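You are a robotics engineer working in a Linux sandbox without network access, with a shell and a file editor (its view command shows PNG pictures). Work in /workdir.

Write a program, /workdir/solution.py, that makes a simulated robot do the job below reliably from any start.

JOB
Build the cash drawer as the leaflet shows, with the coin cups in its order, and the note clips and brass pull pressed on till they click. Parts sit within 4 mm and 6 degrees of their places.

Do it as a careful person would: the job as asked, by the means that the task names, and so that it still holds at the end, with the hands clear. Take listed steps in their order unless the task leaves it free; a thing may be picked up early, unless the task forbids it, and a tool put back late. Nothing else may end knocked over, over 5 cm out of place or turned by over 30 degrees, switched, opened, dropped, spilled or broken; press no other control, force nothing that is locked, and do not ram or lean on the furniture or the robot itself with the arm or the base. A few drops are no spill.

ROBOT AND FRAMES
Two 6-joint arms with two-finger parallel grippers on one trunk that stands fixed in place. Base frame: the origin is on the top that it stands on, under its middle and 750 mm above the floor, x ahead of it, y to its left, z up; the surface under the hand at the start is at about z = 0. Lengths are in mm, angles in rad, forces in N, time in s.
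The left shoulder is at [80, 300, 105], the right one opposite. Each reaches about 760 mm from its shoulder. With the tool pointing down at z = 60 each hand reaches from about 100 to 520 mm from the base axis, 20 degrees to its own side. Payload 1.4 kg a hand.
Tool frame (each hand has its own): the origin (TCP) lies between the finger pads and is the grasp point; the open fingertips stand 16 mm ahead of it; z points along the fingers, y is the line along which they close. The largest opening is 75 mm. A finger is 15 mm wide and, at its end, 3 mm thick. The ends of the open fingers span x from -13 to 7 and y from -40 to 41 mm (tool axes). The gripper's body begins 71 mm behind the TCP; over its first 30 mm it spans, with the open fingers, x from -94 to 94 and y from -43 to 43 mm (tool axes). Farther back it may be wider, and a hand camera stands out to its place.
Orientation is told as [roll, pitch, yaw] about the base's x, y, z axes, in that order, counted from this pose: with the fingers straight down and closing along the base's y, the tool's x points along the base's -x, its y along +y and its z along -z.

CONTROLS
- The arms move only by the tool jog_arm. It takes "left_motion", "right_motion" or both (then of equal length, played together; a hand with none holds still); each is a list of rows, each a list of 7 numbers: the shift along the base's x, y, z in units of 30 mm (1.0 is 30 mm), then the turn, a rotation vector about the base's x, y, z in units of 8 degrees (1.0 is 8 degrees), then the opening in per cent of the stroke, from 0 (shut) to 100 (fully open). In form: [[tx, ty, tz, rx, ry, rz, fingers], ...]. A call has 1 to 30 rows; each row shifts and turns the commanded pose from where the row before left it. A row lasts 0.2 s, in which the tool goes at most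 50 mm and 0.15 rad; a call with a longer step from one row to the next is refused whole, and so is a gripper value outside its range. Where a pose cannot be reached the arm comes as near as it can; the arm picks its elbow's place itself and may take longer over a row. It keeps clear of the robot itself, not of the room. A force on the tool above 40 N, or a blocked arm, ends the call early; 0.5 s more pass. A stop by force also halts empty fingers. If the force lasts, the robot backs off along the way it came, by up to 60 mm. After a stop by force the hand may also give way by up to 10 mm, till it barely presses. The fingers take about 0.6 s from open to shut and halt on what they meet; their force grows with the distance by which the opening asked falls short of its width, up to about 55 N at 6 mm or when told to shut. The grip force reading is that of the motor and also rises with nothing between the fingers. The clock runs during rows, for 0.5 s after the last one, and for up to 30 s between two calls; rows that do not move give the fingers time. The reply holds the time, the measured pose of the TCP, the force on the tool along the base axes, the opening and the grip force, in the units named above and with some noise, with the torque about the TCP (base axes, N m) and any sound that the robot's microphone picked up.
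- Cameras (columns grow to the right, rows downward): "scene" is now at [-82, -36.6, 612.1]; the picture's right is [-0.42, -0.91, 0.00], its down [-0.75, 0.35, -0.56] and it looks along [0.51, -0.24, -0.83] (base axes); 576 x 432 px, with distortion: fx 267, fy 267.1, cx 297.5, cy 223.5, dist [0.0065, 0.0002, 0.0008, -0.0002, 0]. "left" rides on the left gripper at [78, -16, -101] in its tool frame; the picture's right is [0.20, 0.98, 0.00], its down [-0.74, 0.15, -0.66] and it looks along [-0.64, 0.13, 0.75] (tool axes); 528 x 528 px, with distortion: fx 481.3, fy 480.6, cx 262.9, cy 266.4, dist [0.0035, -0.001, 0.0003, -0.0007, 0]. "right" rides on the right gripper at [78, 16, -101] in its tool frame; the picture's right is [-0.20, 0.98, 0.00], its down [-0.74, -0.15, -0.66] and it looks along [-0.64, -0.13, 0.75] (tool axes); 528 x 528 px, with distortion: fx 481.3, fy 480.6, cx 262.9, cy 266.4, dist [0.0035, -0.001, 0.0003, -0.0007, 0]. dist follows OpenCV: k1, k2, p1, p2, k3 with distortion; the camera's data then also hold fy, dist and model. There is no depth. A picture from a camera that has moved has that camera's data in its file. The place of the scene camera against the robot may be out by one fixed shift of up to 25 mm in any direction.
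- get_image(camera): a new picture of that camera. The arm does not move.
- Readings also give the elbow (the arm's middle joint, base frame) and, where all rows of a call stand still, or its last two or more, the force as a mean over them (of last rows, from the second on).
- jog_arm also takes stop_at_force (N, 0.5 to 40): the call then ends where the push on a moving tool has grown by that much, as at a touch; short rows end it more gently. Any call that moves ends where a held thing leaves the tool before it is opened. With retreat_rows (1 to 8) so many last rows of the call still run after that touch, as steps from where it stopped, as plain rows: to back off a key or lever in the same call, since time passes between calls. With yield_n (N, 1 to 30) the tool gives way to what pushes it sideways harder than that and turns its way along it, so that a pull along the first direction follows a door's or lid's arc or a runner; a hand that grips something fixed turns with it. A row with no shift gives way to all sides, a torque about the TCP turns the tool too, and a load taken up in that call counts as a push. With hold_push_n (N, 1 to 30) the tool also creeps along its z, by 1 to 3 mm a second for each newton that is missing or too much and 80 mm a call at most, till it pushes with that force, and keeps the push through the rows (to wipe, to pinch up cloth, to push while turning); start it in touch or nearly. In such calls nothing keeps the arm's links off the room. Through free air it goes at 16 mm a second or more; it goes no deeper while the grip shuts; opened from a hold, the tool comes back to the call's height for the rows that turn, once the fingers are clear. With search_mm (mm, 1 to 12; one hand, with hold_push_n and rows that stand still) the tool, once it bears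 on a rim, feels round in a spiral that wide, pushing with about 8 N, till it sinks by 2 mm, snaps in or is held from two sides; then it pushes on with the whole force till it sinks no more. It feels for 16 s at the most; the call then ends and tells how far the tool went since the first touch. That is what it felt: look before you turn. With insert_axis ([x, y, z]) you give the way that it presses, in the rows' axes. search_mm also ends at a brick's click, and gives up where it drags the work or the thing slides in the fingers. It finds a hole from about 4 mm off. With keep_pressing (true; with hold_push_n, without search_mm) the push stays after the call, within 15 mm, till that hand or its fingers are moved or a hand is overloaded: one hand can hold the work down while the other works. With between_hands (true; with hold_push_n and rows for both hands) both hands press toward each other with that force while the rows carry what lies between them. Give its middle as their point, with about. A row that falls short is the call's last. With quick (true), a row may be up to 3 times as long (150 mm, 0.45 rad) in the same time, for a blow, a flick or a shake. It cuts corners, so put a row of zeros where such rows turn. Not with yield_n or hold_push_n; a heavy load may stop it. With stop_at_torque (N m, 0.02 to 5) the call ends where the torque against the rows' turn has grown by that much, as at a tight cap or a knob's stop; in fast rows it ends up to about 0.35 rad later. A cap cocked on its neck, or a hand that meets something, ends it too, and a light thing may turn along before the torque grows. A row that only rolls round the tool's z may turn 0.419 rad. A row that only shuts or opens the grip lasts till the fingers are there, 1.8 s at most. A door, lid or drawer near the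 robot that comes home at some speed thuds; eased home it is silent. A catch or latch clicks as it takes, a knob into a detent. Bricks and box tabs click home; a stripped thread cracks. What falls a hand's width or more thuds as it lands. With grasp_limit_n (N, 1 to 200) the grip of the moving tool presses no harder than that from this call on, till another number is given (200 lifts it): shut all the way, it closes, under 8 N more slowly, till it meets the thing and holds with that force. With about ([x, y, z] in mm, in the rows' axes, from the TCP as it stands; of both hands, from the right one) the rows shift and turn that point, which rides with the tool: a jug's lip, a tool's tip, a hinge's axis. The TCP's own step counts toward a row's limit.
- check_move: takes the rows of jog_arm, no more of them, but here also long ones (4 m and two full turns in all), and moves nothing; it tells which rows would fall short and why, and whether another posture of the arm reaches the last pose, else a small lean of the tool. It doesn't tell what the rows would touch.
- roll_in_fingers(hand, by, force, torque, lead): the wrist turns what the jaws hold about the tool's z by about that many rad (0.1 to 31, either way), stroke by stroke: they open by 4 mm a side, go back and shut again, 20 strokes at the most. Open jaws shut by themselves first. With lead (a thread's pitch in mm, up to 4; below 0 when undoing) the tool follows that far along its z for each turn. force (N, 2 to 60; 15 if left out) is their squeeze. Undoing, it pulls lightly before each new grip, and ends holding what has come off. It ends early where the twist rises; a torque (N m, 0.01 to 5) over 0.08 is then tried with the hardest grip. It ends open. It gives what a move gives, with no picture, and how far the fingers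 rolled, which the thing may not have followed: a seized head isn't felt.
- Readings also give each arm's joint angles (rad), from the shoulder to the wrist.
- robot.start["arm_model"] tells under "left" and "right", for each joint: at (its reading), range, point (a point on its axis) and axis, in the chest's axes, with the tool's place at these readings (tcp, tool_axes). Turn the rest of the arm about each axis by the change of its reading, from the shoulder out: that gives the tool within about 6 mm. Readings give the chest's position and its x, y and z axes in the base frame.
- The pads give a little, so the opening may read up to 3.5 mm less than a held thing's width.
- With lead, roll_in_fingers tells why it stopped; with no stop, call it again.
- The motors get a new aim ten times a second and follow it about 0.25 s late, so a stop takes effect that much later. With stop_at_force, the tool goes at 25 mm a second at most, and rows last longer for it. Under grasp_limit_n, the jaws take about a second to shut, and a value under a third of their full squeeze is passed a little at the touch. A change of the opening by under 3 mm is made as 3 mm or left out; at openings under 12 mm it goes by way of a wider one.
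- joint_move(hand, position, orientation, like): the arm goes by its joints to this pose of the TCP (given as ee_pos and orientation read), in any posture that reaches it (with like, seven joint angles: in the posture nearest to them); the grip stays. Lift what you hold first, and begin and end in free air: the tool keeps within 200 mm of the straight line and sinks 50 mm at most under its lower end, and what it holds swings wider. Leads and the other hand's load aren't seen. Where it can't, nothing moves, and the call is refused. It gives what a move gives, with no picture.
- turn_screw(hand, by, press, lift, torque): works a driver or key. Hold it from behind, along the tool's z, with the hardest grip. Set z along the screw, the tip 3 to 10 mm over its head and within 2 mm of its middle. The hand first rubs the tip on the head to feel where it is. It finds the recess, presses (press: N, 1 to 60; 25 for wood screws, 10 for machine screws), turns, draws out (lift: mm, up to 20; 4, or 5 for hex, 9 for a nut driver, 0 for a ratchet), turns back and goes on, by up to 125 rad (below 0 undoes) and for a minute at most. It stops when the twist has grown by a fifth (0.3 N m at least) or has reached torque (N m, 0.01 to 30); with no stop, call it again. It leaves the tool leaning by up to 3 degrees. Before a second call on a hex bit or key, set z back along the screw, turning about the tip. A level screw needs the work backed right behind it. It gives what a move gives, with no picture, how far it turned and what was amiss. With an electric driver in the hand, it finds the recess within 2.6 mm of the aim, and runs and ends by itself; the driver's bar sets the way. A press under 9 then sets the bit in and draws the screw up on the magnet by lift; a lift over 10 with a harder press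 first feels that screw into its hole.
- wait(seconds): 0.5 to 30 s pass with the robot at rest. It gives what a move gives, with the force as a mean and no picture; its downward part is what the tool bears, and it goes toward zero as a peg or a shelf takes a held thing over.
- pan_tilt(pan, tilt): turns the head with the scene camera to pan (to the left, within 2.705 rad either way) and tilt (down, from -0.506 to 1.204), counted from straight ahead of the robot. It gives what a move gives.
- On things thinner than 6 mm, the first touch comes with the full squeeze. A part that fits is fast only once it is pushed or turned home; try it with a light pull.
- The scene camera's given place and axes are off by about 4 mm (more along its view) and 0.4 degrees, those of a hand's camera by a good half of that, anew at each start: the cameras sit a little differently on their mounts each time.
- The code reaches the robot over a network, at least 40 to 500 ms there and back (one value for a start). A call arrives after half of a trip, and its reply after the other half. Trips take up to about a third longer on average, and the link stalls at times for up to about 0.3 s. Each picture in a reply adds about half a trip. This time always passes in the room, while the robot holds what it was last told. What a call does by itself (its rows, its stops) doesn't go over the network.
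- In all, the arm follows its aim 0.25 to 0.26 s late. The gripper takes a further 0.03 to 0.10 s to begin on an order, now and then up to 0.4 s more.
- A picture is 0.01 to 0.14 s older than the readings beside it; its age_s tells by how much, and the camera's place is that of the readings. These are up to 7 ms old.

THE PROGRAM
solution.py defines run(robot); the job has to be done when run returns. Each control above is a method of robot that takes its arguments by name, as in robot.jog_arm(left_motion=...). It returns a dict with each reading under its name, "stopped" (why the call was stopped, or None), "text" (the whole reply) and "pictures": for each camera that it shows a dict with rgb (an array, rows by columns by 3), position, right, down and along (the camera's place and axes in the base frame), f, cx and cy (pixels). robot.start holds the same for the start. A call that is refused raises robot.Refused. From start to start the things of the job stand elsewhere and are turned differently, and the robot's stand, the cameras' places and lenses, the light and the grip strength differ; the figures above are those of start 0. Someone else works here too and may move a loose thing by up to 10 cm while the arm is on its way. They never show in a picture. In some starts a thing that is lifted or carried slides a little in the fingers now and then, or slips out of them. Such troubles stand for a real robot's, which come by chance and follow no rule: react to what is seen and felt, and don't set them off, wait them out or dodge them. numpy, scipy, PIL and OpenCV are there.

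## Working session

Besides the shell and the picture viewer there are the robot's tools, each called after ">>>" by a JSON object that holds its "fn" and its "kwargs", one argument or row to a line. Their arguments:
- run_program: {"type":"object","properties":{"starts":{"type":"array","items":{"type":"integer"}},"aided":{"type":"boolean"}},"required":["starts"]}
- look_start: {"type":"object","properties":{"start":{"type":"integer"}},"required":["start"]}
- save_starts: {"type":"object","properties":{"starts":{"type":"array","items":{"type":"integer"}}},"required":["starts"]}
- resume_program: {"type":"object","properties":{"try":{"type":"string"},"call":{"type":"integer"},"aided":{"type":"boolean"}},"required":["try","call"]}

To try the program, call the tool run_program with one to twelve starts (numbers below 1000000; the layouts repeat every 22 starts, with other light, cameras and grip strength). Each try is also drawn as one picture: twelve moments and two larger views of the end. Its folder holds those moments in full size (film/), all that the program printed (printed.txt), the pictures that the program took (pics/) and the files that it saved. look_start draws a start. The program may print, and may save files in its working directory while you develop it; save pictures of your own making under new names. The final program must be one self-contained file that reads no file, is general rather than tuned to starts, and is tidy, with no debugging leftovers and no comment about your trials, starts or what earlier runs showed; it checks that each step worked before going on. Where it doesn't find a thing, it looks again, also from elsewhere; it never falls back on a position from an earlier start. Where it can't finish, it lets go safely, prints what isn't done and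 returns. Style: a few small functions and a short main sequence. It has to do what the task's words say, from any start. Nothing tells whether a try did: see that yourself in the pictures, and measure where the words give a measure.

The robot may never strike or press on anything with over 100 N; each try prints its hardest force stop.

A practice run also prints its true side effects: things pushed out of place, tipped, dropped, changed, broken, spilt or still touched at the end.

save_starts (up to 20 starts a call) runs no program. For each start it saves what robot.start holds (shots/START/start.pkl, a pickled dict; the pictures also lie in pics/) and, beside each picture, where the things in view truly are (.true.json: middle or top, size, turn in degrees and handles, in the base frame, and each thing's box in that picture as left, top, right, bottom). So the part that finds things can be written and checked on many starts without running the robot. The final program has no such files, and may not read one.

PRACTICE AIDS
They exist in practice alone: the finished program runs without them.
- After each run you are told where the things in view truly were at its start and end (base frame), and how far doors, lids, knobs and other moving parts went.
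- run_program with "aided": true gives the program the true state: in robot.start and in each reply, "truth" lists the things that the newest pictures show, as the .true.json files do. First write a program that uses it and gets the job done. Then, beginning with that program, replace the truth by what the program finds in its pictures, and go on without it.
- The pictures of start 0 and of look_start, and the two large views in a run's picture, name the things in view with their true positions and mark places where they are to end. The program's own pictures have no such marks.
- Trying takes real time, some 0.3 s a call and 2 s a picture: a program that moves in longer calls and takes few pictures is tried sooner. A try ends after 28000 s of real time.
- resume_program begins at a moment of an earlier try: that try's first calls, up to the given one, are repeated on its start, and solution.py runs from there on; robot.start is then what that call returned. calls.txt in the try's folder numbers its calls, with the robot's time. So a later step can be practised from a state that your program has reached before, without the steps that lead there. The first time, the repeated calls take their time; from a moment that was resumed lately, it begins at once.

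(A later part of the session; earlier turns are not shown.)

```bash
cd /workdir; cat src/c_arm.py src/d_vision.py
```

```text
# ---------------------------------------------------------------- the filter

class Filter:
    """Kalman filter over small corrections to all poses and calibrations."""

    SIZE = 192

    def __init__(self):
        self.x, self.cov, self.used = np.zeros(self.SIZE), np.zeros((self.SIZE, self.SIZE)), 0

    def add(self, sigma):
        slots = slice(self.used, self.used + len(sigma))
        self.used = slots.stop
        self.reset(slots, np.diag(np.square(sigma)))
        return slots

    def reset(self, slots, cov):
        self.x[slots] = self.cov[slots] = self.cov[:, slots] = 0
        self.cov[slots, slots] = cov

    def observe(self, slope, error, sigma):
        """Takes in that a quantity, which depends on the state by `slope`, is `error` more than was thought."""
        link = self.cov @ slope
        gain = link / (slope @ link + sigma ** 2)
        self.x, self.cov = self.x + gain * error, self.cov - np.outer(gain, link)

    def fade(self, slots, keep, sigma):
        """Lets a passing error forget its past."""
        self.x[slots] *= keep
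        self.cov[slots] *= keep
        self.cov[:, slots] *= keep
        self.cov[slots, slots] += np.eye(slots.stop - slots.start) * sigma ** 2 * (1 - keep ** 2)


def spread(sigma, about=np.eye(4)):
    """Covariance of a pose from doubts (mm, degrees) along the axes of a frame that rides on it."""
    A = adjoint(about) * np.r_[sigma[:3], np.radians(sigma[3:])]
    return A @ A.T


class Node:
    """An estimated pose, in the world or on a parent."""

    def __init__(self, kalman):
        self.kalman, self.slots = kalman, kalman.add(np.zeros(6))
        self.base, self.parent = np.eye(4), None

    def put(self, local, cov, parent=None):
        self.base, self.parent = local, parent
        self.kalman.reset(self.slots, cov)
        return self

    def doubt(self, cov):
        self.kalman.cov[self.slots, self.slots] += cov

    @property
    def local(self):
        return self.base @ from_twist(self.kalman.x[self.slots])

    @property
    def pose(self):
        return self.parent.pose @ self.local if self.parent else self.local

    def jacobian(self):
        J = adjoint(inv(self.local)) @ self.parent.jacobian() if self.parent else np.zeros((6, Filter.SIZE))
        J[:, self.slots] += np.eye(6)
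        return J


# ---------------------------------------------------------------- the arms

JOINTS = [0, 1, 3, 4, 5, 6]
STIFFNESS = np.array([80, 80, 80, 10, 10, 10]) * 1000.0
PLAY = 0.0025
ORIGIN = SimpleNamespace(pose=np.eye(4))


def picture_pose(picture):
    u, _, v = np.linalg.svd(np.array([picture[key] for key in ('right', 'down', 'along')], float).T)
    T = pose(*picture['position'])
    T[:3, :3] = u @ v
    return T


class Arm:
    """Kinematics, calibration and motion of one arm. `q` is read, `command` is what was asked."""

    def __init__(self, robot, side, kalman):
        self.robot, self.side, self.kalman = robot, side, kalman
        model, chest = robot.start['arm_model'][side], np.array(robot.start['chest position'])
        self.home, self.limits, axes, points = (np.array(model[key])[JOINTS] for key in ('at', 'range', 'axis', 'point'))
        self.limits += np.outer([0.012] * 5 + [0.035], [1, -1])  # the robot shifts an aim that is at a joint's end
        self.limits[2, 0] = 0.45  # a straighter elbow loses control of the reach
        self.axes, self.points = axes / norm(axes)[:, None], points + chest
        self.column = Shape([rod(self.points[0] * [1, 1, 0], self.points[0] * [1, 1, 0] + [0, 0, 415], 55)])
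        self.screws = np.zeros((6, 4, 4))
        for screw, axis, point in zip(self.screws, self.axes, self.points):
            screw[:3] = np.c_[skew(axis), np.cross(point, axis)]
        self.tool = pose(*(model['tcp'] + chest))
        self.tool[:3, :3] = Rotation.from_matrix(np.transpose(model['tool_axes'])).as_matrix()
        self.usual = np.array([0, 0.3, 1.5, 1.25, 1.57, 0])
        self.shift, self.offset, self.scale, self.play = (kalman.add(np.zeros(n)) for n in (3, 6, 6, 6))
        self.forget()
        self.lags, self.sense = np.array([[0] * 6, [4, 14, 11, 11, 11, 10], [-5, -20, -16, -11, -11, -11]]) / 1000, np.zeros(6, int)
        self.q, self.load, self.grasp, self.other, self.clicked = self.home, None, None, None, False
        self.read(robot.start)
        self.command, self.grip, self.squeeze = self.q, min(100, self.width / 0.75), 200
        self.mount = inv(self.forward(self.q, raw=True)) @ picture_pose(robot.start['pictures'][side])
        self.camera = Node(kalman).put(self.mount, spread([1.5, 1.5, 2, 0.25, 0.25, 0.25]), self)

    def forget(self):
        """Starts the calibration afresh: the joints may be out by degrees, yet the tool by millimetres only."""
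        link = np.eye(21)
        link[:3, 3:9] = -self.rates(self.usual, raw=True)[1][:3]
        link *= [7, 7, 6, 0.02, 0.02, 0.03, 0.06, 0.05, 0.05, 0.004, 0.012, 0.008, 0.008, 0.004, 0.004] + [PLAY] * 6
        self.kalman.reset(slice(self.shift.start, self.play.stop), link @ link.T)

    def chain(self, q, raw=False):
        """Tool poses, joint axes and points on them; with the calibration unless raw."""
        x = self.kalman.x * (not raw)
        turn = q + x[self.offset] + x[self.play] + x[self.scale] * (q - self.usual) - self.home
        T, axes, points = pose(*x[self.shift]), [], []
        for j, screw in enumerate(self.screws):
            angle = turn[..., j, None, None]
            T = T @ (np.eye(4) + np.sin(angle) * screw + (1 - np.cos(angle)) * (screw @ screw))
            axes.append(T[..., :3, :3] @ self.axes[j])
            points.append(T[..., :3, :3] @ self.points[j] + T[..., :3, 3])
        return T @ self.tool, np.stack(axes, -2), np.stack(points, -2)

    def forward(self, q, raw=False):
        return self.chain(q, raw)[0]

    def rates(self, q, raw=False):
        """Tool poses, and the tool's speed and spin for each joint."""
        T, axes, points = self.chain(q, raw)
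        return T, np.concatenate([np.cross(axes, T[..., None, :3, 3] - points), axes], -1).swapaxes(-1, -2)

    @property
    def pose(self):
        return self.forward(self.q)

    def jacobian(self):
        T, rates = self.rates(self.q)
        J = np.zeros((6, Filter.SIZE))
        J[:3, self.shift] = np.eye(3)
        J[:, self.offset] = J[:, self.play] = rates
        J[:, self.scale] = rates * (self.q - self.usual)
        return np.kron(np.eye(2), T[:3, :3].T) @ J

    def first_guess(self, T):
        q = np.broadcast_to(self.usual, T.shape[:-2] + (6,)).copy()
        wrist = T[..., :3, 3] - 165 * T[..., :3, 2] - self.points[0]
        q[..., 0] = np.arctan2(wrist[..., 1], wrist[..., 0]) * self.axes[0, 2]
        R = inv(self.forward(q)) @ T
        twist = np.arctan2(R[..., 1, 0] - R[..., 0, 1], R[..., 0, 0] + R[..., 1, 1])
        q[..., 5] = twist * (self.axes[5] @ self.tool[:3, 2])
        return q

    def solve(self, T, q=None, margin=0.025, lever=200, raw=False):
        """Joint angles nearest to tool poses, and the miss in mm; a radian counts as `lever` mm."""
        q = self.first_guess(T) if q is None else np.broadcast_to(q, T.shape[:-2] + (6,))
        low, high = self.limits[:, 0] + margin, self.limits[:, 1] - margin
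        for _ in range(16):
            now, J = self.rates(q, raw)
            turn = np.cross(now[..., :3, :3], T[..., :3, :3], axis=-2).sum(-1) / 2
            error = np.concatenate([T[..., :3, 3] - now[..., :3, 3], turn * lever], -1)[..., None]
            J[..., 3:, :] *= lever
            free = np.ones(q.shape, bool)
            for _ in range(2):
                A = (J * free[..., None, :]).swapaxes(-1, -2)
                step = np.linalg.solve(A @ A.swapaxes(-1, -2) + np.eye(6) * lever ** 2 / 400, A @ error)[..., 0]
                free &= ~((q >= high) & (step > 0) | (q <= low) & (step < 0))
            q = np.clip(q + step / np.maximum(1, np.abs(step).max(-1, keepdims=True) / 0.45), low, high)
            if np.abs(step).max() < 1e-4:
                break
        miss = self.forward(q, raw) - T
        return q, np.sqrt((miss[..., :3, 3] ** 2).sum(-1) + (miss[..., :3, :3] ** 2).sum((-1, -2)) * lever ** 2 / 2)

    def read(self, reply):
        told = pose(*reply[self.side + '_ee_pos'], *np.degrees(reply[self.side + '_orientation'])) @ TOOL_DOWN
        q = self.solve(told, np.array(reply[self.side + '_joint angles'])[JOINTS], margin=-0.2, raw=True)[0]
        self.kalman.fade(self.play, np.exp(-np.abs(q - self.q).sum() / 1.2), PLAY)
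        self.q, self.width = q, reply[self.side + '_grip_width']
        self.force = np.array(reply[self.side + '_wrist_force'])

    def send(self, commands, **options):
        """Plays joint commands as rows, rounded as the robot rounds them, and listens for what clicks home or pops out."""
        for first in range(0, len(commands), 30):
            batch = np.clip(commands[first:first + 30], *self.limits.T)
            T = self.forward(np.vstack([self.command, batch]), raw=True)
            turns = Rotation.from_matrix(T[1:, :3, :3] @ T[:-1, :3, :3].swapaxes(1, 2)).as_rotvec(degrees=True)
            shifts, turns = np.diff(T[:, :3, 3].round(1), axis=0), np.diff(turns.cumsum(0).round(2), axis=0, prepend=0)
            rows = np.c_[shifts / 30, turns / 8, np.full(len(batch), self.grip)]
            try:
                reply = self.robot.jog_arm(**{self.side + '_motion': rows.tolist()}, **options)
            except self.robot.Refused as refusal:
                raise Trouble(f'a move was refused: {refusal}') from refusal
            self.read(reply)
            self.other.read(reply)
            self.command = self.q + self.lag(self.sense) if 'out of reach' in reply['text'] else batch[-1]
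            for sound in re.findall('click|snap|pop', reply['text']):
                self.clicked = sound != 'pop'
            if reply['stopped']:
                self.command = self.q
                raise Stopped(f'the {self.side} arm was stopped: {reply["stopped"]}')
            if self.load and not self.grips():
                raise Trouble('it slipped out of the fingers')

    def anchor(self, q):
        """Goes by the joints to angles close by, after which the robot's aim is known exactly."""
        T = self.forward(q, raw=True)
        turn = Rotation.from_matrix((T @ inv(TOOL_DOWN))[:3, :3]).as_euler('xyz')
        with suppress(self.robot.Refused):
            self.read(self.robot.joint_move(hand=self.side, position=T[:3, 3].tolist(), orientation=turn.tolist(),
                                            like=np.insert(q, 2, 0).tolist()))
            self.command = q

    def grips(self):
        """Whether the opening is that of the last grasp."""
        return max(1, self.grasp.width - 4) < self.width < self.grasp.width + 2

    def follow(self, way, speed=40, force=np.zeros(3), still=1, free=False):
        """Moves through joint angles, at most `speed` mm a row, leading each joint by its lag.

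        A move that is `free` of all touch has to arrive, and teaches the lags.
        """
        way = np.vstack([self.q, way])
        way = way[np.r_[True, norm(np.diff(way, axis=0))[:-1] > 0.002, True]]
        way = np.delete(way, -2, 0) if len(way) > 2 and norm(way[-1] - way[-2]) < 0.002 else way
        T = self.forward(way)
        steps = np.diff(way, axis=0)
        rows = np.maximum(norm(np.diff(T[:, :3, 3], axis=0)) / speed, norm(steps) / min(0.1, speed / 300))
        clock = np.r_[0, np.cumsum(rows + 1e-9)]
        count = int(clock[-1]) + 2
        share = np.arange(1, count + 1) / count
        ease = min(1.0, 2.5 / count) / (2 * np.pi)
        times = (share - ease * np.sin(2 * np.pi * share)) * clock[-1]
        path = np.array([np.interp(times, clock, angles) for angles in way.T]).T
        commands, force = [], force + [0, 0, self.load.kind.weight if self.load else 0]
        for q, step in zip(path, steps[np.clip(np.searchsorted(clock, times) - 1, 0, len(steps) - 1)]):
            self.sense = np.sign(step).astype(int) * (np.ptp(way, axis=0) > 0.002)
            commands.append(q + self.lag(self.sense) + self.rates(q)[1][:3].T @ force / STIFFNESS)
        self.send(self.evened(commands + commands[-1:] * still))
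        if free:
            miss = way[-1] - self.q
            if np.abs(miss).max() > 0.08:
                raise Trouble(f'the {self.side} arm was held back')
            self.lags[self.sense, range(6)] += 0.2 * np.clip(miss, -0.012, 0.012) * (steps[-3:].sum(0) * self.sense > 0.005)

    def push(self, force=0):
        """Bears down with a force from where the tool is; with none, it eases off."""
        self.follow([self.q], force=np.array([0, 0, -force]), still=2)

    def lag(self, sense):
        """How far each joint trails its command when it turns this way."""
        return self.lags[sense, range(6)]

    def evened(self, commands):
        """Halves steps that are too long for a row."""
        path = np.vstack([self.command, commands])
        while True:
            T = self.forward(path, raw=True)
            shifts, turns = norm(np.diff(T[:, :3, 3], axis=0)), np.linalg.norm(np.diff(T[:, :3, :3], axis=0), axis=(1, 2)) / np.sqrt(2)
            k = np.nonzero((shifts > 48) | (turns > 0.14) | (norm(np.diff(path, axis=0)) > 0.3))[0]
            if not len(k):
                return path[1:]
            path = np.insert(path, k + 1, (path[k] + path[k + 1]) / 2, axis=0)

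    def line(self, T, speed=20, **options):
        """Moves the tool straight to a pose, or as near as the joints allow."""
        start = self.pose
        shift, turn = T[:3, 3] - start[:3, 3], to_twist(inv(start) @ T)[3:]
        share = np.linspace(0, 1, int(max(norm(shift) / 12, norm(turn) / 0.1)) + 2)[1:, None]
        poses = start @ from_twist(share * np.r_[0, 0, 0, turn])
        poses[:, :3, 3] += share * shift
        self.follow(self.solve(poses, self.q, margin=0.012, lever=100)[0], speed, **options)

    def settle(self, T, within=1.5, tries=3):
        """Nudges the joints till the tool reads as at the pose."""
        goal = self.solve(T, self.q, margin=0.012, lever=100)[0]
        for _ in range(tries):
            error = np.clip(goal - self.q, -0.04, 0.04)
            if norm(self.rates(self.q)[1] @ error * [1, 1, 0.6, 100, 100, 100]) < within:
                return
            sense = np.sign(error).astype(int) * (np.abs(error) > 0.002)
            lead = np.where(sense == self.sense, np.clip(self.command - self.q, -0.04, 0.04), self.lag(sense))
            command = np.where(sense, self.q + 0.8 * error + lead, self.command)
            self.sense = np.where(sense, sense, self.sense)
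            self.send(self.evened([(self.command + command) / 2, command]))

    def open(self, width, squeeze=200):
        """Sets the opening in mm and the limit of the grip's force, and waits for the fingers."""
        options = {} if squeeze == self.squeeze else {'grasp_limit_n': squeeze}
        self.grip, self.squeeze = float(np.clip(width / 0.75, 0, 100)), squeeze
< truncated lines 297-306 >
...) * 30 / norm(b - a), b + (b - a) * 30 / norm(b - a), 45) for a, b in zip(joints, joints[1:])]
        foot = rod(self.points[0] * [1, 1, 0], self.points[0] + [0, 0, 80], 55)
        return [(ORIGIN, Shape(rods + [foot])), (self, HAND), (self, finger_shape(round(self.width), 1.5))]


# ---------------------------------------------------------------- pictures

DIRECTIONS = 12
LOG_COLOUR = np.array([[0.33, 0.33, 0.33], [1, 0, -1], [0.7, -1.4, 0.7]], np.float32)


class Outline(SimpleNamespace):
    """Pieces of visible edges: points and runs in the camera's frame, pixels, normals, weights."""


class View:
    """An undistorted picture. `scene` lists what is in it, as (node, shape) pairs."""

    def __init__(self, picture, camera, scene):
        self.camera, self.scene, self.maps = camera, scene, {}
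        self.focal = np.array([picture['f'], picture.get('fy', picture['f'])])
        self.centre = np.array([picture['cx'], picture['cy']])
        self.size = np.array(picture['rgb'].shape[1::-1])
        K = np.c_[np.r_[np.diag(self.focal), [[0, 0]]], np.r_[self.centre, 1]]
        grid = cv2.initUndistortRectifyMap(K, np.array(picture.get('dist', np.zeros(5))), None, K, self.size, cv2.CV_32FC1)
        self.rgb = cv2.remap(picture['rgb'], *grid, cv2.INTER_CUBIC, borderMode=cv2.BORDER_REPLICATE)
        self.colour = np.log(self.rgb.astype(np.float32) + 20) @ LOG_COLOUR.T
        self.open = np.ones(self.size[::-1], np.uint8)

    def pixels(self, points):
        return points[..., :2] / np.maximum(points[..., 2:], 5) * self.focal + self.centre

    def project(self, points):
        return self.pixels(apply(inv(self.camera.pose), points))

    def rays(self, pixels):
        return np.c_[(pixels - self.centre) / self.focal, np.ones(len(pixels))]

    def on_level(self, pixels, z):
        """Where the rays of pixels meet a height."""
        T = self.camera.pose
        rays = self.rays(pixels) @ T[:3, :3].T
        return T[:3, 3] + rays * (z - T[2, 3]) / np.minimum(rays[:, 2:], -1e-3)

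    def lookup(self, image, pixels):
        """Values of an image at pixels, zero outside it."""
        u, v = np.moveaxis(np.rint(pixels).astype(int), -1, 0)
        inside = (u >= 0) & (v >= 0) & (u < self.size[0]) & (v < self.size[1])
        return image[v * inside, u * inside] * inside

    def paint(self, image, shape, T, value):
        for corners in shape.solids:
            points = apply(inv(self.camera.pose) @ T, corners)
            ahead, behind = points[points[:, 2] > 20][:, None], points[points[:, 2] <= 20]
            cuts = ahead + (behind - ahead) * (ahead[..., 2:] - 20) / (ahead[..., 2:] - behind[:, 2:])
            if len(ahead):
                pixels = self.pixels(np.r_[ahead[:, 0], cuts.reshape(-1, 3)])
                cv2.fillConvexPoly(image, cv2.convexHull(np.rint(pixels).astype(np.int32)), value)
        return image

    def cast(self, placed, pixels):
        """Depth, normal and index of the nearest of (shape, pose) pairs under each pixel."""
        rays = self.rays(pixels)
        depth, normal, index = np.full(len(rays), 1e5), np.zeros((len(rays), 3)), np.full(len(rays), -1)
        for k, (shape, T) in enumerate(placed):
            for corners, planes in zip(shape.solids, shape.planes):
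                points = apply(T, corners)
                if points[:, 2].max() < 5:
                    continue
                drawn = self.pixels(points)
                near = np.nonzero(((pixels >= drawn.min(0)) & (pixels <= drawn.max(0))).all(1) | (points[:, 2].min() < 5))[0]
                if not len(near):
                    continue
                normals = planes[:, :3] @ T[:3, :3].T
                slope = rays[near] @ normals.T + 1e-12
                meet = (normals @ T[:3, 3] - planes[:, 3]) / slope
                entries = np.where(slope < 0, meet, -1e9)
                entry = entries.max(1)
                hit = (entry > 0) & (entry < np.where(slope < 0, 1e9, meet).min(1)) & (entry < depth[near])
                depth[near[hit]], normal[near[hit]], index[near[hit]] = entry[hit], normals[entries.argmax(1)[hit]], k
        return depth, normal, index

    def outline(self, bodies, piece=10, beyond=0):
        """The edges of bodies that should show; `beyond` widens the picture and sees through the robot."""
        to_camera = inv(self.camera.pose)
        scene = [(body, body.shape) for body in bodies]
        scene += [(node, shape) for node, shape in self.scene
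                  if node not in bodies and (node.known if isinstance(node, Body) else not beyond)]
        placed = [(shape, to_camera @ node.pose) for node, shape in scene]
        columns = []
        for k, (shape, T) in enumerate(placed[:len(bodies)]):
            points, runs, edge = shape.edge_pieces(piece * np.median(norm(apply(T, shape.corners))) / self.focal[0])
            columns.append((points, apply(T, points), runs @ T[:3, :3].T, edge, np.full(len(edge), k), edge >= shape.solid_edges))
        local, points, runs, edge, body, drawn = (np.concatenate(column) for column in zip(*columns))
        pixels = self.pixels(points)
        along = self.pixels(points + runs) - pixels
        keep = (points[:, 2] > 20) & (norm(along) > 0.8)
        keep &= ((pixels > 2 - beyond) & (pixels < self.size - 3 + beyond)).all(1) if beyond else self.lookup(self.open, pixels) > 0
        keep = np.nonzero(keep)[0]
        across = along[keep, ::-1] * [1, -1] / norm(along[keep])[:, None]
        probes = (pixels[keep] + np.array([0, -0.7, 0.7, -3, 3])[:, None, None] * across).reshape(-1, 2)
        depth, normal, index = self.cast(placed, probes)
        hits, normal = (self.rays(probes) * depth[:, None]).reshape(5, -1, 3), normal.reshape(5, -1, 3)
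        index = index.reshape(5, -1)

        def differ(a, b):
            bent = ((normal[a] * normal[b]).sum(1) < 0.85) | (np.abs(((hits[a] - hits[b]) * normal[a]).sum(1)) > 1.2)
            return (index[a] != index[b]) | (index[a] >= 0) & bent
        shows = (hits[0, :, 2] > points[keep, 2] - 0.5) & (differ(1, 2) | drawn[keep]) & (index[1:3] == body[keep]).any(0)
        shows = np.nonzero(shows)[0]
        shows = shows[np.unique(np.c_[pixels[keep] / 2, np.abs(across[:, 0]) * 3][shows].round(), axis=0, return_index=True)[1]]
        weight = np.minimum(1, norm(along[keep]) * 2 / piece) * np.where(differ(1, 3) | differ(2, 4), 0.3, 1)
        keep = keep[shows]
        return Outline(local=local[keep], points=points[keep], runs=runs[keep], pixels=pixels[keep], along=along[keep],
                       across=across[shows], weight=weight[shows], edge=edge[keep], body=body[keep])

    def edges_near(self, outline, reach):
        """Offsets and strengths of the four clearest picture edges across each piece."""
        steps = np.arange(-reach - 1.5, reach + 1.51, 0.5)
        grid = (outline.pixels[:, None, None] + steps[:, None, None] * outline.across[:, None, None]
                + np.linspace(-0.8, 0.8, 5)[:, None] * outline.along[:, None, None]).astype(np.float32)
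        flat = grid.reshape(len(grid), -1, 2)
        colour = cv2.remap(self.colour, flat, None, cv2.INTER_LINEAR).reshape(*grid.shape[:3], 3).mean(2)
        usable = cv2.remap(self.open, flat, None, cv2.INTER_NEAREST).reshape(grid.shape[:3]).min(2)
        change = norm(colour[:, 4:] - colour[:, :-4]) * usable[:, 2:-2]
        a, b, c = change[:, :-2], change[:, 1:-1], change[:, 2:]
        strength = np.where((b > a) & (b >= c) & (a > 0) & (c > 0), b, 0)
        offset = steps[3:-3] + 0.25 * (a - c) / np.minimum(a - 2 * b + c, -1e-9) * (strength > 0)
        best = np.argsort(-strength, axis=1)[:, :4]
        return np.take_along_axis(offset, best, 1), np.take_along_axis(strength, best, 1)

    def edge_maps(self, blur):
        """Edge strength by direction, spread over `blur` pixels and near zero on average."""
        if None not in self.maps:
            smooth = cv2.GaussianBlur(self.colour, (0, 0), 0.8)
            dx, dy = cv2.Sobel(smooth, -1, 1, 0, ksize=1), cv2.Sobel(smooth, -1, 0, 1, ksize=1)
            y, x = np.mgrid[-5:6, -5:6]
            maps = []
            for angle in np.arange(DIRECTIONS) * np.pi / DIRECTIONS:
                c, s = float(np.cos(angle)), float(np.sin(angle))
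                kernel = np.exp(-((x * c + y * s) / 0.6) ** 2 / 2 - ((y * c - x * s) / 3) ** 2 / 2)
                maps.append(cv2.transform(cv2.filter2D(dx * c + dy * s, -1, kernel / kernel.sum()) ** 2, np.ones((1, 3))))
            maps = np.array(maps)
            self.maps[None] = maps / (maps + 0.005) * (maps / (maps.max(0) + 1e-9)) ** 3 * self.open
        if blur not in self.maps:
            usable, window, maps = self.open.astype(np.float32), (20 + 6 * blur,) * 2, []
            for strength in self.maps[None]:
                strength = cv2.GaussianBlur(cv2.dilate(strength, np.ones((blur // 2 * 2 + 1,) * 2)), (0, 0), blur * 0.6)
                maps.append((strength - 0.7 * cv2.blur(strength * usable, window) / (cv2.blur(usable, window) + 1e-3)) * usable)
            self.maps[blur] = np.pad(maps, ((0, 0), (1, 1), (1, 1)))
        return self.maps[blur]

    def edge_score(self, outline, moves, blur):
        """How well an outline lies on picture edges after each of some moves in the camera's frame."""
        maps, count, scores = self.edge_maps(blur), len(outline.points), []
        ends = np.r_[outline.points, outline.points + outline.runs]
        ends = np.c_[ends, np.ones(2 * count)].T.astype(np.float32)
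        lens = np.c_[np.r_[np.diag(self.focal), [[0, 0]]], np.r_[self.centre, 1], np.zeros(3)]
        for first in range(0, len(moves), 400):
            u, v, depth = ((lens @ moves[first:first + 400]).astype(np.float32) @ ends).swapaxes(0, 1)
            u, v = u / np.maximum(depth, 5), v / np.maximum(depth, 5)
            angle = np.arctan2(u[:, count:] - u[:, :count], v[:, :count] - v[:, count:])
            rows = np.clip(v[:, :count] + 1.5, 0, self.size[1] + 1).astype(int)
            columns = np.clip(u[:, :count] + 1.5, 0, self.size[0] + 1).astype(int)
            scores.append(maps[np.rint(angle * (DIRECTIONS / np.pi)).astype(int) % DIRECTIONS, rows, columns] @ outline.weight)
        return np.concatenate(scores)

    def relative(self, body):
        """A body's pose in the camera's frame, and how its twist there depends on the filter's state."""
        T = inv(self.camera.pose) @ body.pose
        return T, adjoint(T) @ body.jacobian() - self.camera.jacobian()

    def slopes(self, outline):
        """Pixels across each piece for each part of a twist in the camera's frame."""
        scaled = outline.across * self.focal / outline.points[:, 2:]
        slope = np.c_[scaled, -(scaled * outline.points[:, :2]).sum(1) / outline.points[:, 2]]
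        return np.c_[slope, np.cross(outline.points, slope)]


def anneal(score, size, blurs, first=3000, keep=40, children=25):
    """Maximises score(samples of a unit normal, blur), from coarse to fine."""
    random = np.random.default_rng(0)
    samples, step = np.r_[np.zeros((1, size)), random.normal(size=(first, size))], 0.35
    for blur in blurs:
        best = samples[np.argsort(-score(samples, blur))[:keep]]
        jumps = random.normal(size=(keep, children, size)) * random.uniform(0.2, 1.3, (keep, children, 1)) * step
        samples, step = np.r_[best, (best[:, None] + jumps).reshape(-1, size)], step * 0.72
    return samples[score(samples, blurs[-1]).argmax()]


def coarse_state(view, bodies):
    """The filter state that best lays the bodies, taken as one, on the picture's edges."""
    kalman = view.camera.kalman
    outline = view.outline(bodies, piece=14, beyond=40)
    if len(outline.points) < 6:
        return kalman.x
    T, J = view.relative(bodies[np.bincount(outline.body, outline.weight).argmax()])
    cov, slopes = J @ kalman.cov @ J.T, view.slopes(outline)
    doubt = np.sqrt(np.percentile(((slopes @ cov) * slopes).sum(1), 75))
    if doubt < 2:
        return kalman.x
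    pivot = pose(*outline.points.mean(0))
    J = adjoint(inv(pivot)) @ J
    root = np.linalg.cholesky(J @ kalman.cov @ J.T + np.eye(6) * 1e-10)

    def score(samples, blur):
        moves = pivot @ from_twist(samples @ root.T) @ inv(pivot)
        return view.edge_score(outline, moves, blur) - 0.25 * (samples ** 2).sum(1)
    best = anneal(score, 6, [blur for blur in (10, 10, 6, 6, 4, 4, 2, 2, 1, 1) if blur < doubt], int(min(4000, doubt * 200)))
    return kalman.x + kalman.cov @ J.T @ np.linalg.solve(root.T, best)


def fit(view, bodies, least=0.4, roughness=0.2):
    """Corrects the filter by the edges of bodies. Returns each body's share of edges found and edges due.

    The correction is kept only if the share of all is at least `least`.
    """
    kalman = view.camera.kalman
    prior, support = kalman.x, {body: (0, 0) for body in bodies}
    kalman.x = coarse_state(view, bodies)
    for reach, gate in (6, 2.5), (4, 1.4), (3, 0.8):
        outline = view.outline(bodies)
        if outline.weight.sum() < 3:
            kalman.x = prior
            return support
        offsets, strengths = view.edges_near(outline, reach)
        strengths = strengths ** 2 / (strengths ** 2 + 0.06 ** 2) * np.sqrt(strengths / (strengths.max(1, keepdims=True) + 1e-9))
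        shown, member = np.unique(outline.body, return_inverse=True)
        J = np.vstack([view.relative(bodies[k])[1] for k in shown])
        H = (np.eye(len(shown))[member][:, :, None] * view.slopes(outline)[:, None]).reshape(len(member), -1)
        _, edge, count = np.unique(outline.edge * 100 + member, return_inverse=True, return_counts=True)
        variance = gate ** 2 + np.minimum(count[edge], 8) * (roughness * view.focal[0] / outline.points[:, 2]) ** 2
        cov, start, step = J @ kalman.cov @ J.T, J @ (kalman.x - prior), np.zeros(len(J))
        for width in np.linspace(1.5, 1, 6) * gate:
            odds = strengths * np.exp(-0.5 * ((offsets - (H @ step)[:, None]) / width) ** 2)
            found = odds.sum(1) / (odds.sum(1) + 0.15)
            weighted = H.T * found * outline.weight / variance
            gain = np.linalg.inv(np.eye(len(J)) + weighted @ H @ cov)
            pull = gain @ weighted @ ((odds * offsets).sum(1) / (odds.sum(1) + 1e-9) + H @ start)
            step = cov @ pull - start
        kalman.x = prior + kalman.cov @ J.T @ pull
    for k, body in enumerate(bodies):
        weight = outline.weight * (outline.body == k)
        support[body] = (weight @ found / max(weight.sum(), 1e-9), weight.sum())
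    if overall(support)[0] < least:
        kalman.x = prior
    else:
        link = kalman.cov @ J.T
        shrink = link @ gain @ weighted @ H @ link.T
        kalman.cov = kalman.cov - (shrink + shrink.T) / 2
    return support


def overall(support):
    """The share of edges found and the edges due, over all bodies of a fit."""
    shares, weights = np.transpose(list(support.values()))
    return shares @ weights / max(weights.sum(), 1e-9), weights.sum()
```

```bash
cd /workdir; tail -n 16 src/c_arm.py; cat src/e_world.py
```

```text
    def open(self, width, squeeze=200):
        """Sets the opening in mm and the limit of the grip's force, and waits for the fingers."""
        options = {} if squeeze == self.squeeze else {'grasp_limit_n': squeeze}
        self.grip, self.squeeze = float(np.clip(width / 0.75, 0, 100)), squeeze
        self.send([self.command] * 3, **options)

    def links(self, q):
        """Shoulder, elbow, the forearm's end and the wrist."""
        return self.chain(q)[2][..., 1:5, :]

    def solids(self):
        """The arm as it stands, as (node, shape) pairs."""
        joints = self.links(self.q)
        rods = [rod(a - (b - a) * 30 / norm(b - a), b + (b - a) * 30 / norm(b - a), 45) for a, b in zip(joints, joints[1:])]
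        foot = rod(self.points[0] * [1, 1, 0], self.points[0] + [0, 0, 80], 55)
        return [(ORIGIN, Shape(rods + [foot])), (self, HAND), (self, finger_shape(round(self.width), 1.5))]


# ---------------------------------------------------------------- the workplace

CUP_COLOURS = 'red', 'green', 'blue', 'yellow', 'black', 'white'
CUP_ROW = 113.5, 70.5, 21.5, -21.5, -70.5, -113.5
PARKED = np.array([-1.75, 0.0, 1.55, 1.1, 1.57])


def self_gap(gap):
    """What a gap between a hand and the robot's body is worth: the robot may refuse the last 17 mm."""
    return np.maximum(gap - 17, gap / 4)


class Body(Node):
    """A thing on the table. `known`: it has a place; `sure`: that place can guide a camera."""

    def __init__(self, kalman, name, kind, colour, goal):
        super().__init__(kalman)
        self.name, self.kind, self.shape, self.colour, self.goal = name, kind, kind.shape, colour, goal
        self.known = self.sure = self.clicked = self.fitted = False
        self.failed = []

    @property
    def middle(self):
        return apply(self.pose, [self.shape.middle])[0]

    def lay(self, T, sigma, parent=None):
        """Puts the body at a pose in the world, with doubts along the world's axes."""
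        upright = inv(T) @ pose(*apply(T, [self.shape.middle])[0])
        self.known, self.sure = True, False
        return self.put(inv(parent.pose) @ T if parent else T, spread(sigma, upright), parent)


class World:
    """The robot, the things and what is known of them."""

    def __init__(self, robot):
        self.robot, self.kalman, self.random = robot, Filter(), np.random.default_rng(0)
        self.arms = left, right = [Arm(robot, side, self.kalman) for side in ('left', 'right')]
        left.other, right.other = right, left
        mast = Node(self.kalman).put(np.eye(4), spread([12, 12, 12, 0, 0, 0]))
        self.head = Node(self.kalman).put(np.eye(4), spread([3, 3, 5, 0.3, 0.3, 0.3]), mast)
        self.bodies, self.planned, self.overview, self.table_colours = [], [], None, {}
        self.jig, self.case, self.leaflet = self.add('jig', JIG), self.add('case', CASE), self.add('leaflet', LEAFLET)
        self.rack, self.holder = self.add('rack', RACK), self.add('clip holder', HOLDER)
        self.boards = [self.add('back board', BACK, goal=pose(93, 0, 34)), self.add('cross rail', RAIL, goal=pose(-42.5, 0, 25)),
                       *(self.add('divider', DIVIDER, goal=pose(-6.5, y, 31)) for y in (46, -46)),
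                       self.add('oak front', FRONT, goal=pose(-112.7, 0, 41))]
        self.cups = [self.add(f'{name} cup', CUP, name, pose(-74.5, y, 8)) for name, y in zip(CUP_COLOURS, CUP_ROW)]
        self.clips = [self.add('note clip', CLIP, 'black', pose(93, y, 60)) for y in (0, 92, -92)]
        self.pull = self.add('brass pull', PULL, 'brass', pose(-112.7, 0, 71))
        self.parts = self.boards + self.cups + self.clips + [self.pull]

    def add(self, name, kind, colour='wood', goal=None):
        self.bodies.append(Body(self.kalman, name, kind, colour, goal))
        return self.bodies[-1]

    def things(self, *but):
        """All that stands in the room besides the arms, as (node, shape) pairs."""
        around = [(self.jig, BENCHES)] * self.jig.known + self.planned
        return [(body, body.shape) for body in self.bodies if body.known and body not in but] + around + [(ORIGIN, STAND)]

    # ---- seeing

    def snap(self, arm=None):
        """A picture from a hand or from the head, with the robot masked out."""
        name = arm.side if arm else 'scene'
        picture = self.robot.get_image(camera=name)['pictures'][name]
        if arm:
            robot = [(arm, finger_shape(round(arm.width), 1.5))] + arm.other.solids()
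        else:
            self.head.base = picture_pose(picture)
            robot = self.arms[0].solids() + self.arms[1].solids()
        robot.append((ORIGIN, STAND))
        view = View(picture, arm.camera if arm else self.head, [(body, body.shape) for body in self.bodies] + robot)
        for node, shape in robot:
            view.paint(view.open, shape, node.pose, 0)
        view.open = cv2.erode(view.open, np.ones((7, 7)), borderValue=0)
        for holder in self.arms:
            if holder.load:
                load = view.paint(np.zeros_like(view.open), holder.load.shape, holder.load.pose, 1)
                view.open[4:-4, 4:-4] |= cv2.dilate(load, np.ones((15, 15)))[4:-4, 4:-4]
        return view

    def orient(self, view, *but):
        """Corrects the camera by the things whose places are sure; true if the picture bore that out."""
        marks = [body for body in self.bodies if body.sure and body not in but and not isinstance(body.parent, Arm)]
        share, weight = overall(fit(view, marks))
        return weight > 20 and share >= 0.4

    # ---- keeping clear

    def room(self, arm, q, opening=None, but=()):
        """The least gap between the room and the arm with its load, for each set of joint angles.

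        If the other arm is among the things left out, it is taken to be parked.
        """
        groups = [finger_shape(round(min(75, arm.width if opening is None else opening))).skin(7), HAND.skin(16)]
        if arm.load and arm.load not in but:
            groups.append(apply(arm.load.local, arm.load.shape.skin(9)))
        points = apply(arm.forward(q), np.vstack(groups))
        shoulder, elbow, *_ = joints = arm.links(q).swapaxes(0, 1)
        upper = (elbow - shoulder)[:, None]
        along = np.clip(((points - shoulder[:, None]) * upper).sum(-1) / (upper ** 2).sum(-1), -0.4, 1)
        gaps = np.minimum(points[..., 2], self_gap(norm(points - shoulder[:, None] - along[..., None] * upper) - 52)).min(1)
        bones = np.concatenate([np.linspace(a, b, 6, axis=1) for a, b in zip(joints[1:], joints[2:])], axis=1)
        for node, shape in self.things(arm.load, *but) + ([(ORIGIN, arm.other.column)] if arm.other in but else arm.other.solids()):
            T = inv(node.pose)
            near = norm(points.mean(1) - apply(node.pose, [shape.middle])) < shape.radius + 330
            if node is ORIGIN:
                gaps[near] = np.minimum(gaps[near], self_gap(shape.gap(points[near], 47.0).min(1)))
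            else:
                gaps[near] = np.minimum(gaps[near], shape.gap(apply(T, points[near])).min(1))
            gaps = np.minimum(gaps, shape.gap(apply(T, bones), 75.0).min(1) - 45)
        return gaps

    def is_clear(self, arm, way):
        """Whether a way keeps its distance from everything, as far as its ends allow."""
        counts = np.ceil(norm(np.diff(way, axis=0)) / 0.06).astype(int)
        path = np.vstack([way[:1]] + [np.linspace(a, b, n + 1)[1:] for a, b, n in zip(way, way[1:], counts)])
        gone = np.r_[0, np.cumsum(norm(np.diff(path, axis=0)))]
        ends = self.room(arm, path[[0, -1]])
        due = np.minimum(ends - 2, ends * 0.6 - 1)[:, None] + np.maximum(0, np.array([gone, gone[-1] - gone]) - 0.5) * 25
        due = np.minimum(18, due.min(0))
        return all((self.room(arm, path[k::3]) >= due[k::3]).all() for k in range(min(3, len(path))))

    def ways(self, arm, goal):
        """Ways to joint angles that pass over all loose things, from the straightest to ever wider ones."""
        ends = np.array([arm.q, goal])
        tools = arm.forward(ends)
        lowest = apply(tools, np.r_[[[0, 0, 16]], apply(arm.load.local, arm.load.shape.corners) if arm.load else np.zeros((0, 3))])
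        least = tools[:, 2, 3] + np.maximum(0, 76 - lowest[..., 2].min(1)) * (norm(tools[0, :2, 3] - tools[1, :2, 3]) > 25)
        raised = np.tile(tools, (6, 1, 1, 1))
        raised[..., 2, 3] = np.maximum(least, least.max() + np.array([[-1000], [0], [25], [55], [90], [130]]))
        raised = arm.solve(raised, ends, lever=30)[0]
        for up, over in raised:
            yield np.array([arm.q, up, over, goal])
        for k in range(150):
            up, over = raised[self.random.integers(len(raised))]
            via = (up + over) / 2 + self.random.normal(size=6) * [0.5, 0.7, 0.7, 0.7, 0.3, 0.8] * (0.3 + k / 100)
            yield np.array([arm.q, up, np.clip(via, *(arm.limits + [0.05, -0.05]).T), over, goal])

    def travel(self, arm, goal, alone=True):
        """Moves an arm to joint angles without touching anything, after the other arm has made way."""
        if alone and not arm.other.load:
            self.park(arm.other)
        for way in self.ways(arm, goal):
            if self.is_clear(arm, way):
                return arm.follow(way[1:], 36 if arm.load else 44, free=True)
        raise Trouble(f'no free way for the {arm.side} arm')

    def is_parked(self, arm):
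        return norm(arm.q[:3] - PARKED[:3]) < 0.2

    def park(self, *arms):
        for arm in arms or self.arms:
            if not self.is_parked(arm):
                q = np.r_[PARKED, np.clip(arm.q[5], -1.5, 1.5)]
                self.travel(arm, q, alone=False)
                arm.anchor(q)

    def look_from_above(self, pan=0.0):
        """Takes the arms out of the way and a picture with the head."""
        self.park()
        self.robot.pan_tilt(pan=pan, tilt=0.95)
        self.overview = self.snap()
        if self.jig.sure:
            self.orient(self.overview)
        return self.overview

    def viewpoints(self, arm, point, distance, but, room):
        """Joint angles from which a hand's camera sees a point, and what it costs to go there."""
        sight = np.array([78 - 0.48 * distance, 0, 0.88 * distance - 101])
        tools = np.array([pose(*point, yaw=yaw) @ pose(roll=roll, pitch=pitch) @ TOOL_DOWN @ pose(*-sight)
                          for yaw in range(0, 360, 20) for pitch in (-30, -15, 0, 15) for roll in (-20, 0, 20)])
        q, miss = arm.solve(tools)
        q, tools = q[miss < 6], tools[miss < 6]
        if not len(q):
            return q, np.zeros(0)
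        lines = np.linspace(apply(tools, [arm.mount[:3, 3]])[:, 0], point, 20, axis=1)[:, :-1]
        seen = np.min([shape.gap(apply(inv(node.pose), lines)).min(1) for node, shape in self.things(*but)], 0)
        good = (self.room(arm, q, 75, but=[arm.other]) > room) & (tools[:, 2, 3] > 92)
        return q[good], (norm((q - arm.q) * [1, 1, 1, 1, 1, 0.5]) + np.maximum(0, 15 - seen) / 6)[good]

    def look(self, arms, point, distance=210, but=(), avoid=(), room=18):
        """Takes a picture of a point with the hand that comes to it best, away from viewpoints to avoid."""
        options = []
        for arm in arms:
            for factor in 1, 1.25, 1.6:
                q, cost = self.viewpoints(arm, point, distance * factor, but, room)
                eyes = apply(arm.forward(q), [arm.mount[:3, 3]])[:, 0]
                cost += sum(np.maximum(0, 6 - norm(eyes - eye) / 25) for eye in avoid) + 4 * (factor - 1)
                options += [(c, arm, angles) for c, angles in zip(cost + self.is_parked(arm), q)]
        if not options:
            raise Trouble('no hand can see the place')
        _, arm, q = min(options, key=lambda option: option[0])
        self.travel(arm, q)
        if arm.grip < 100:
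            arm.open(75)
        return self.snap(arm)
```

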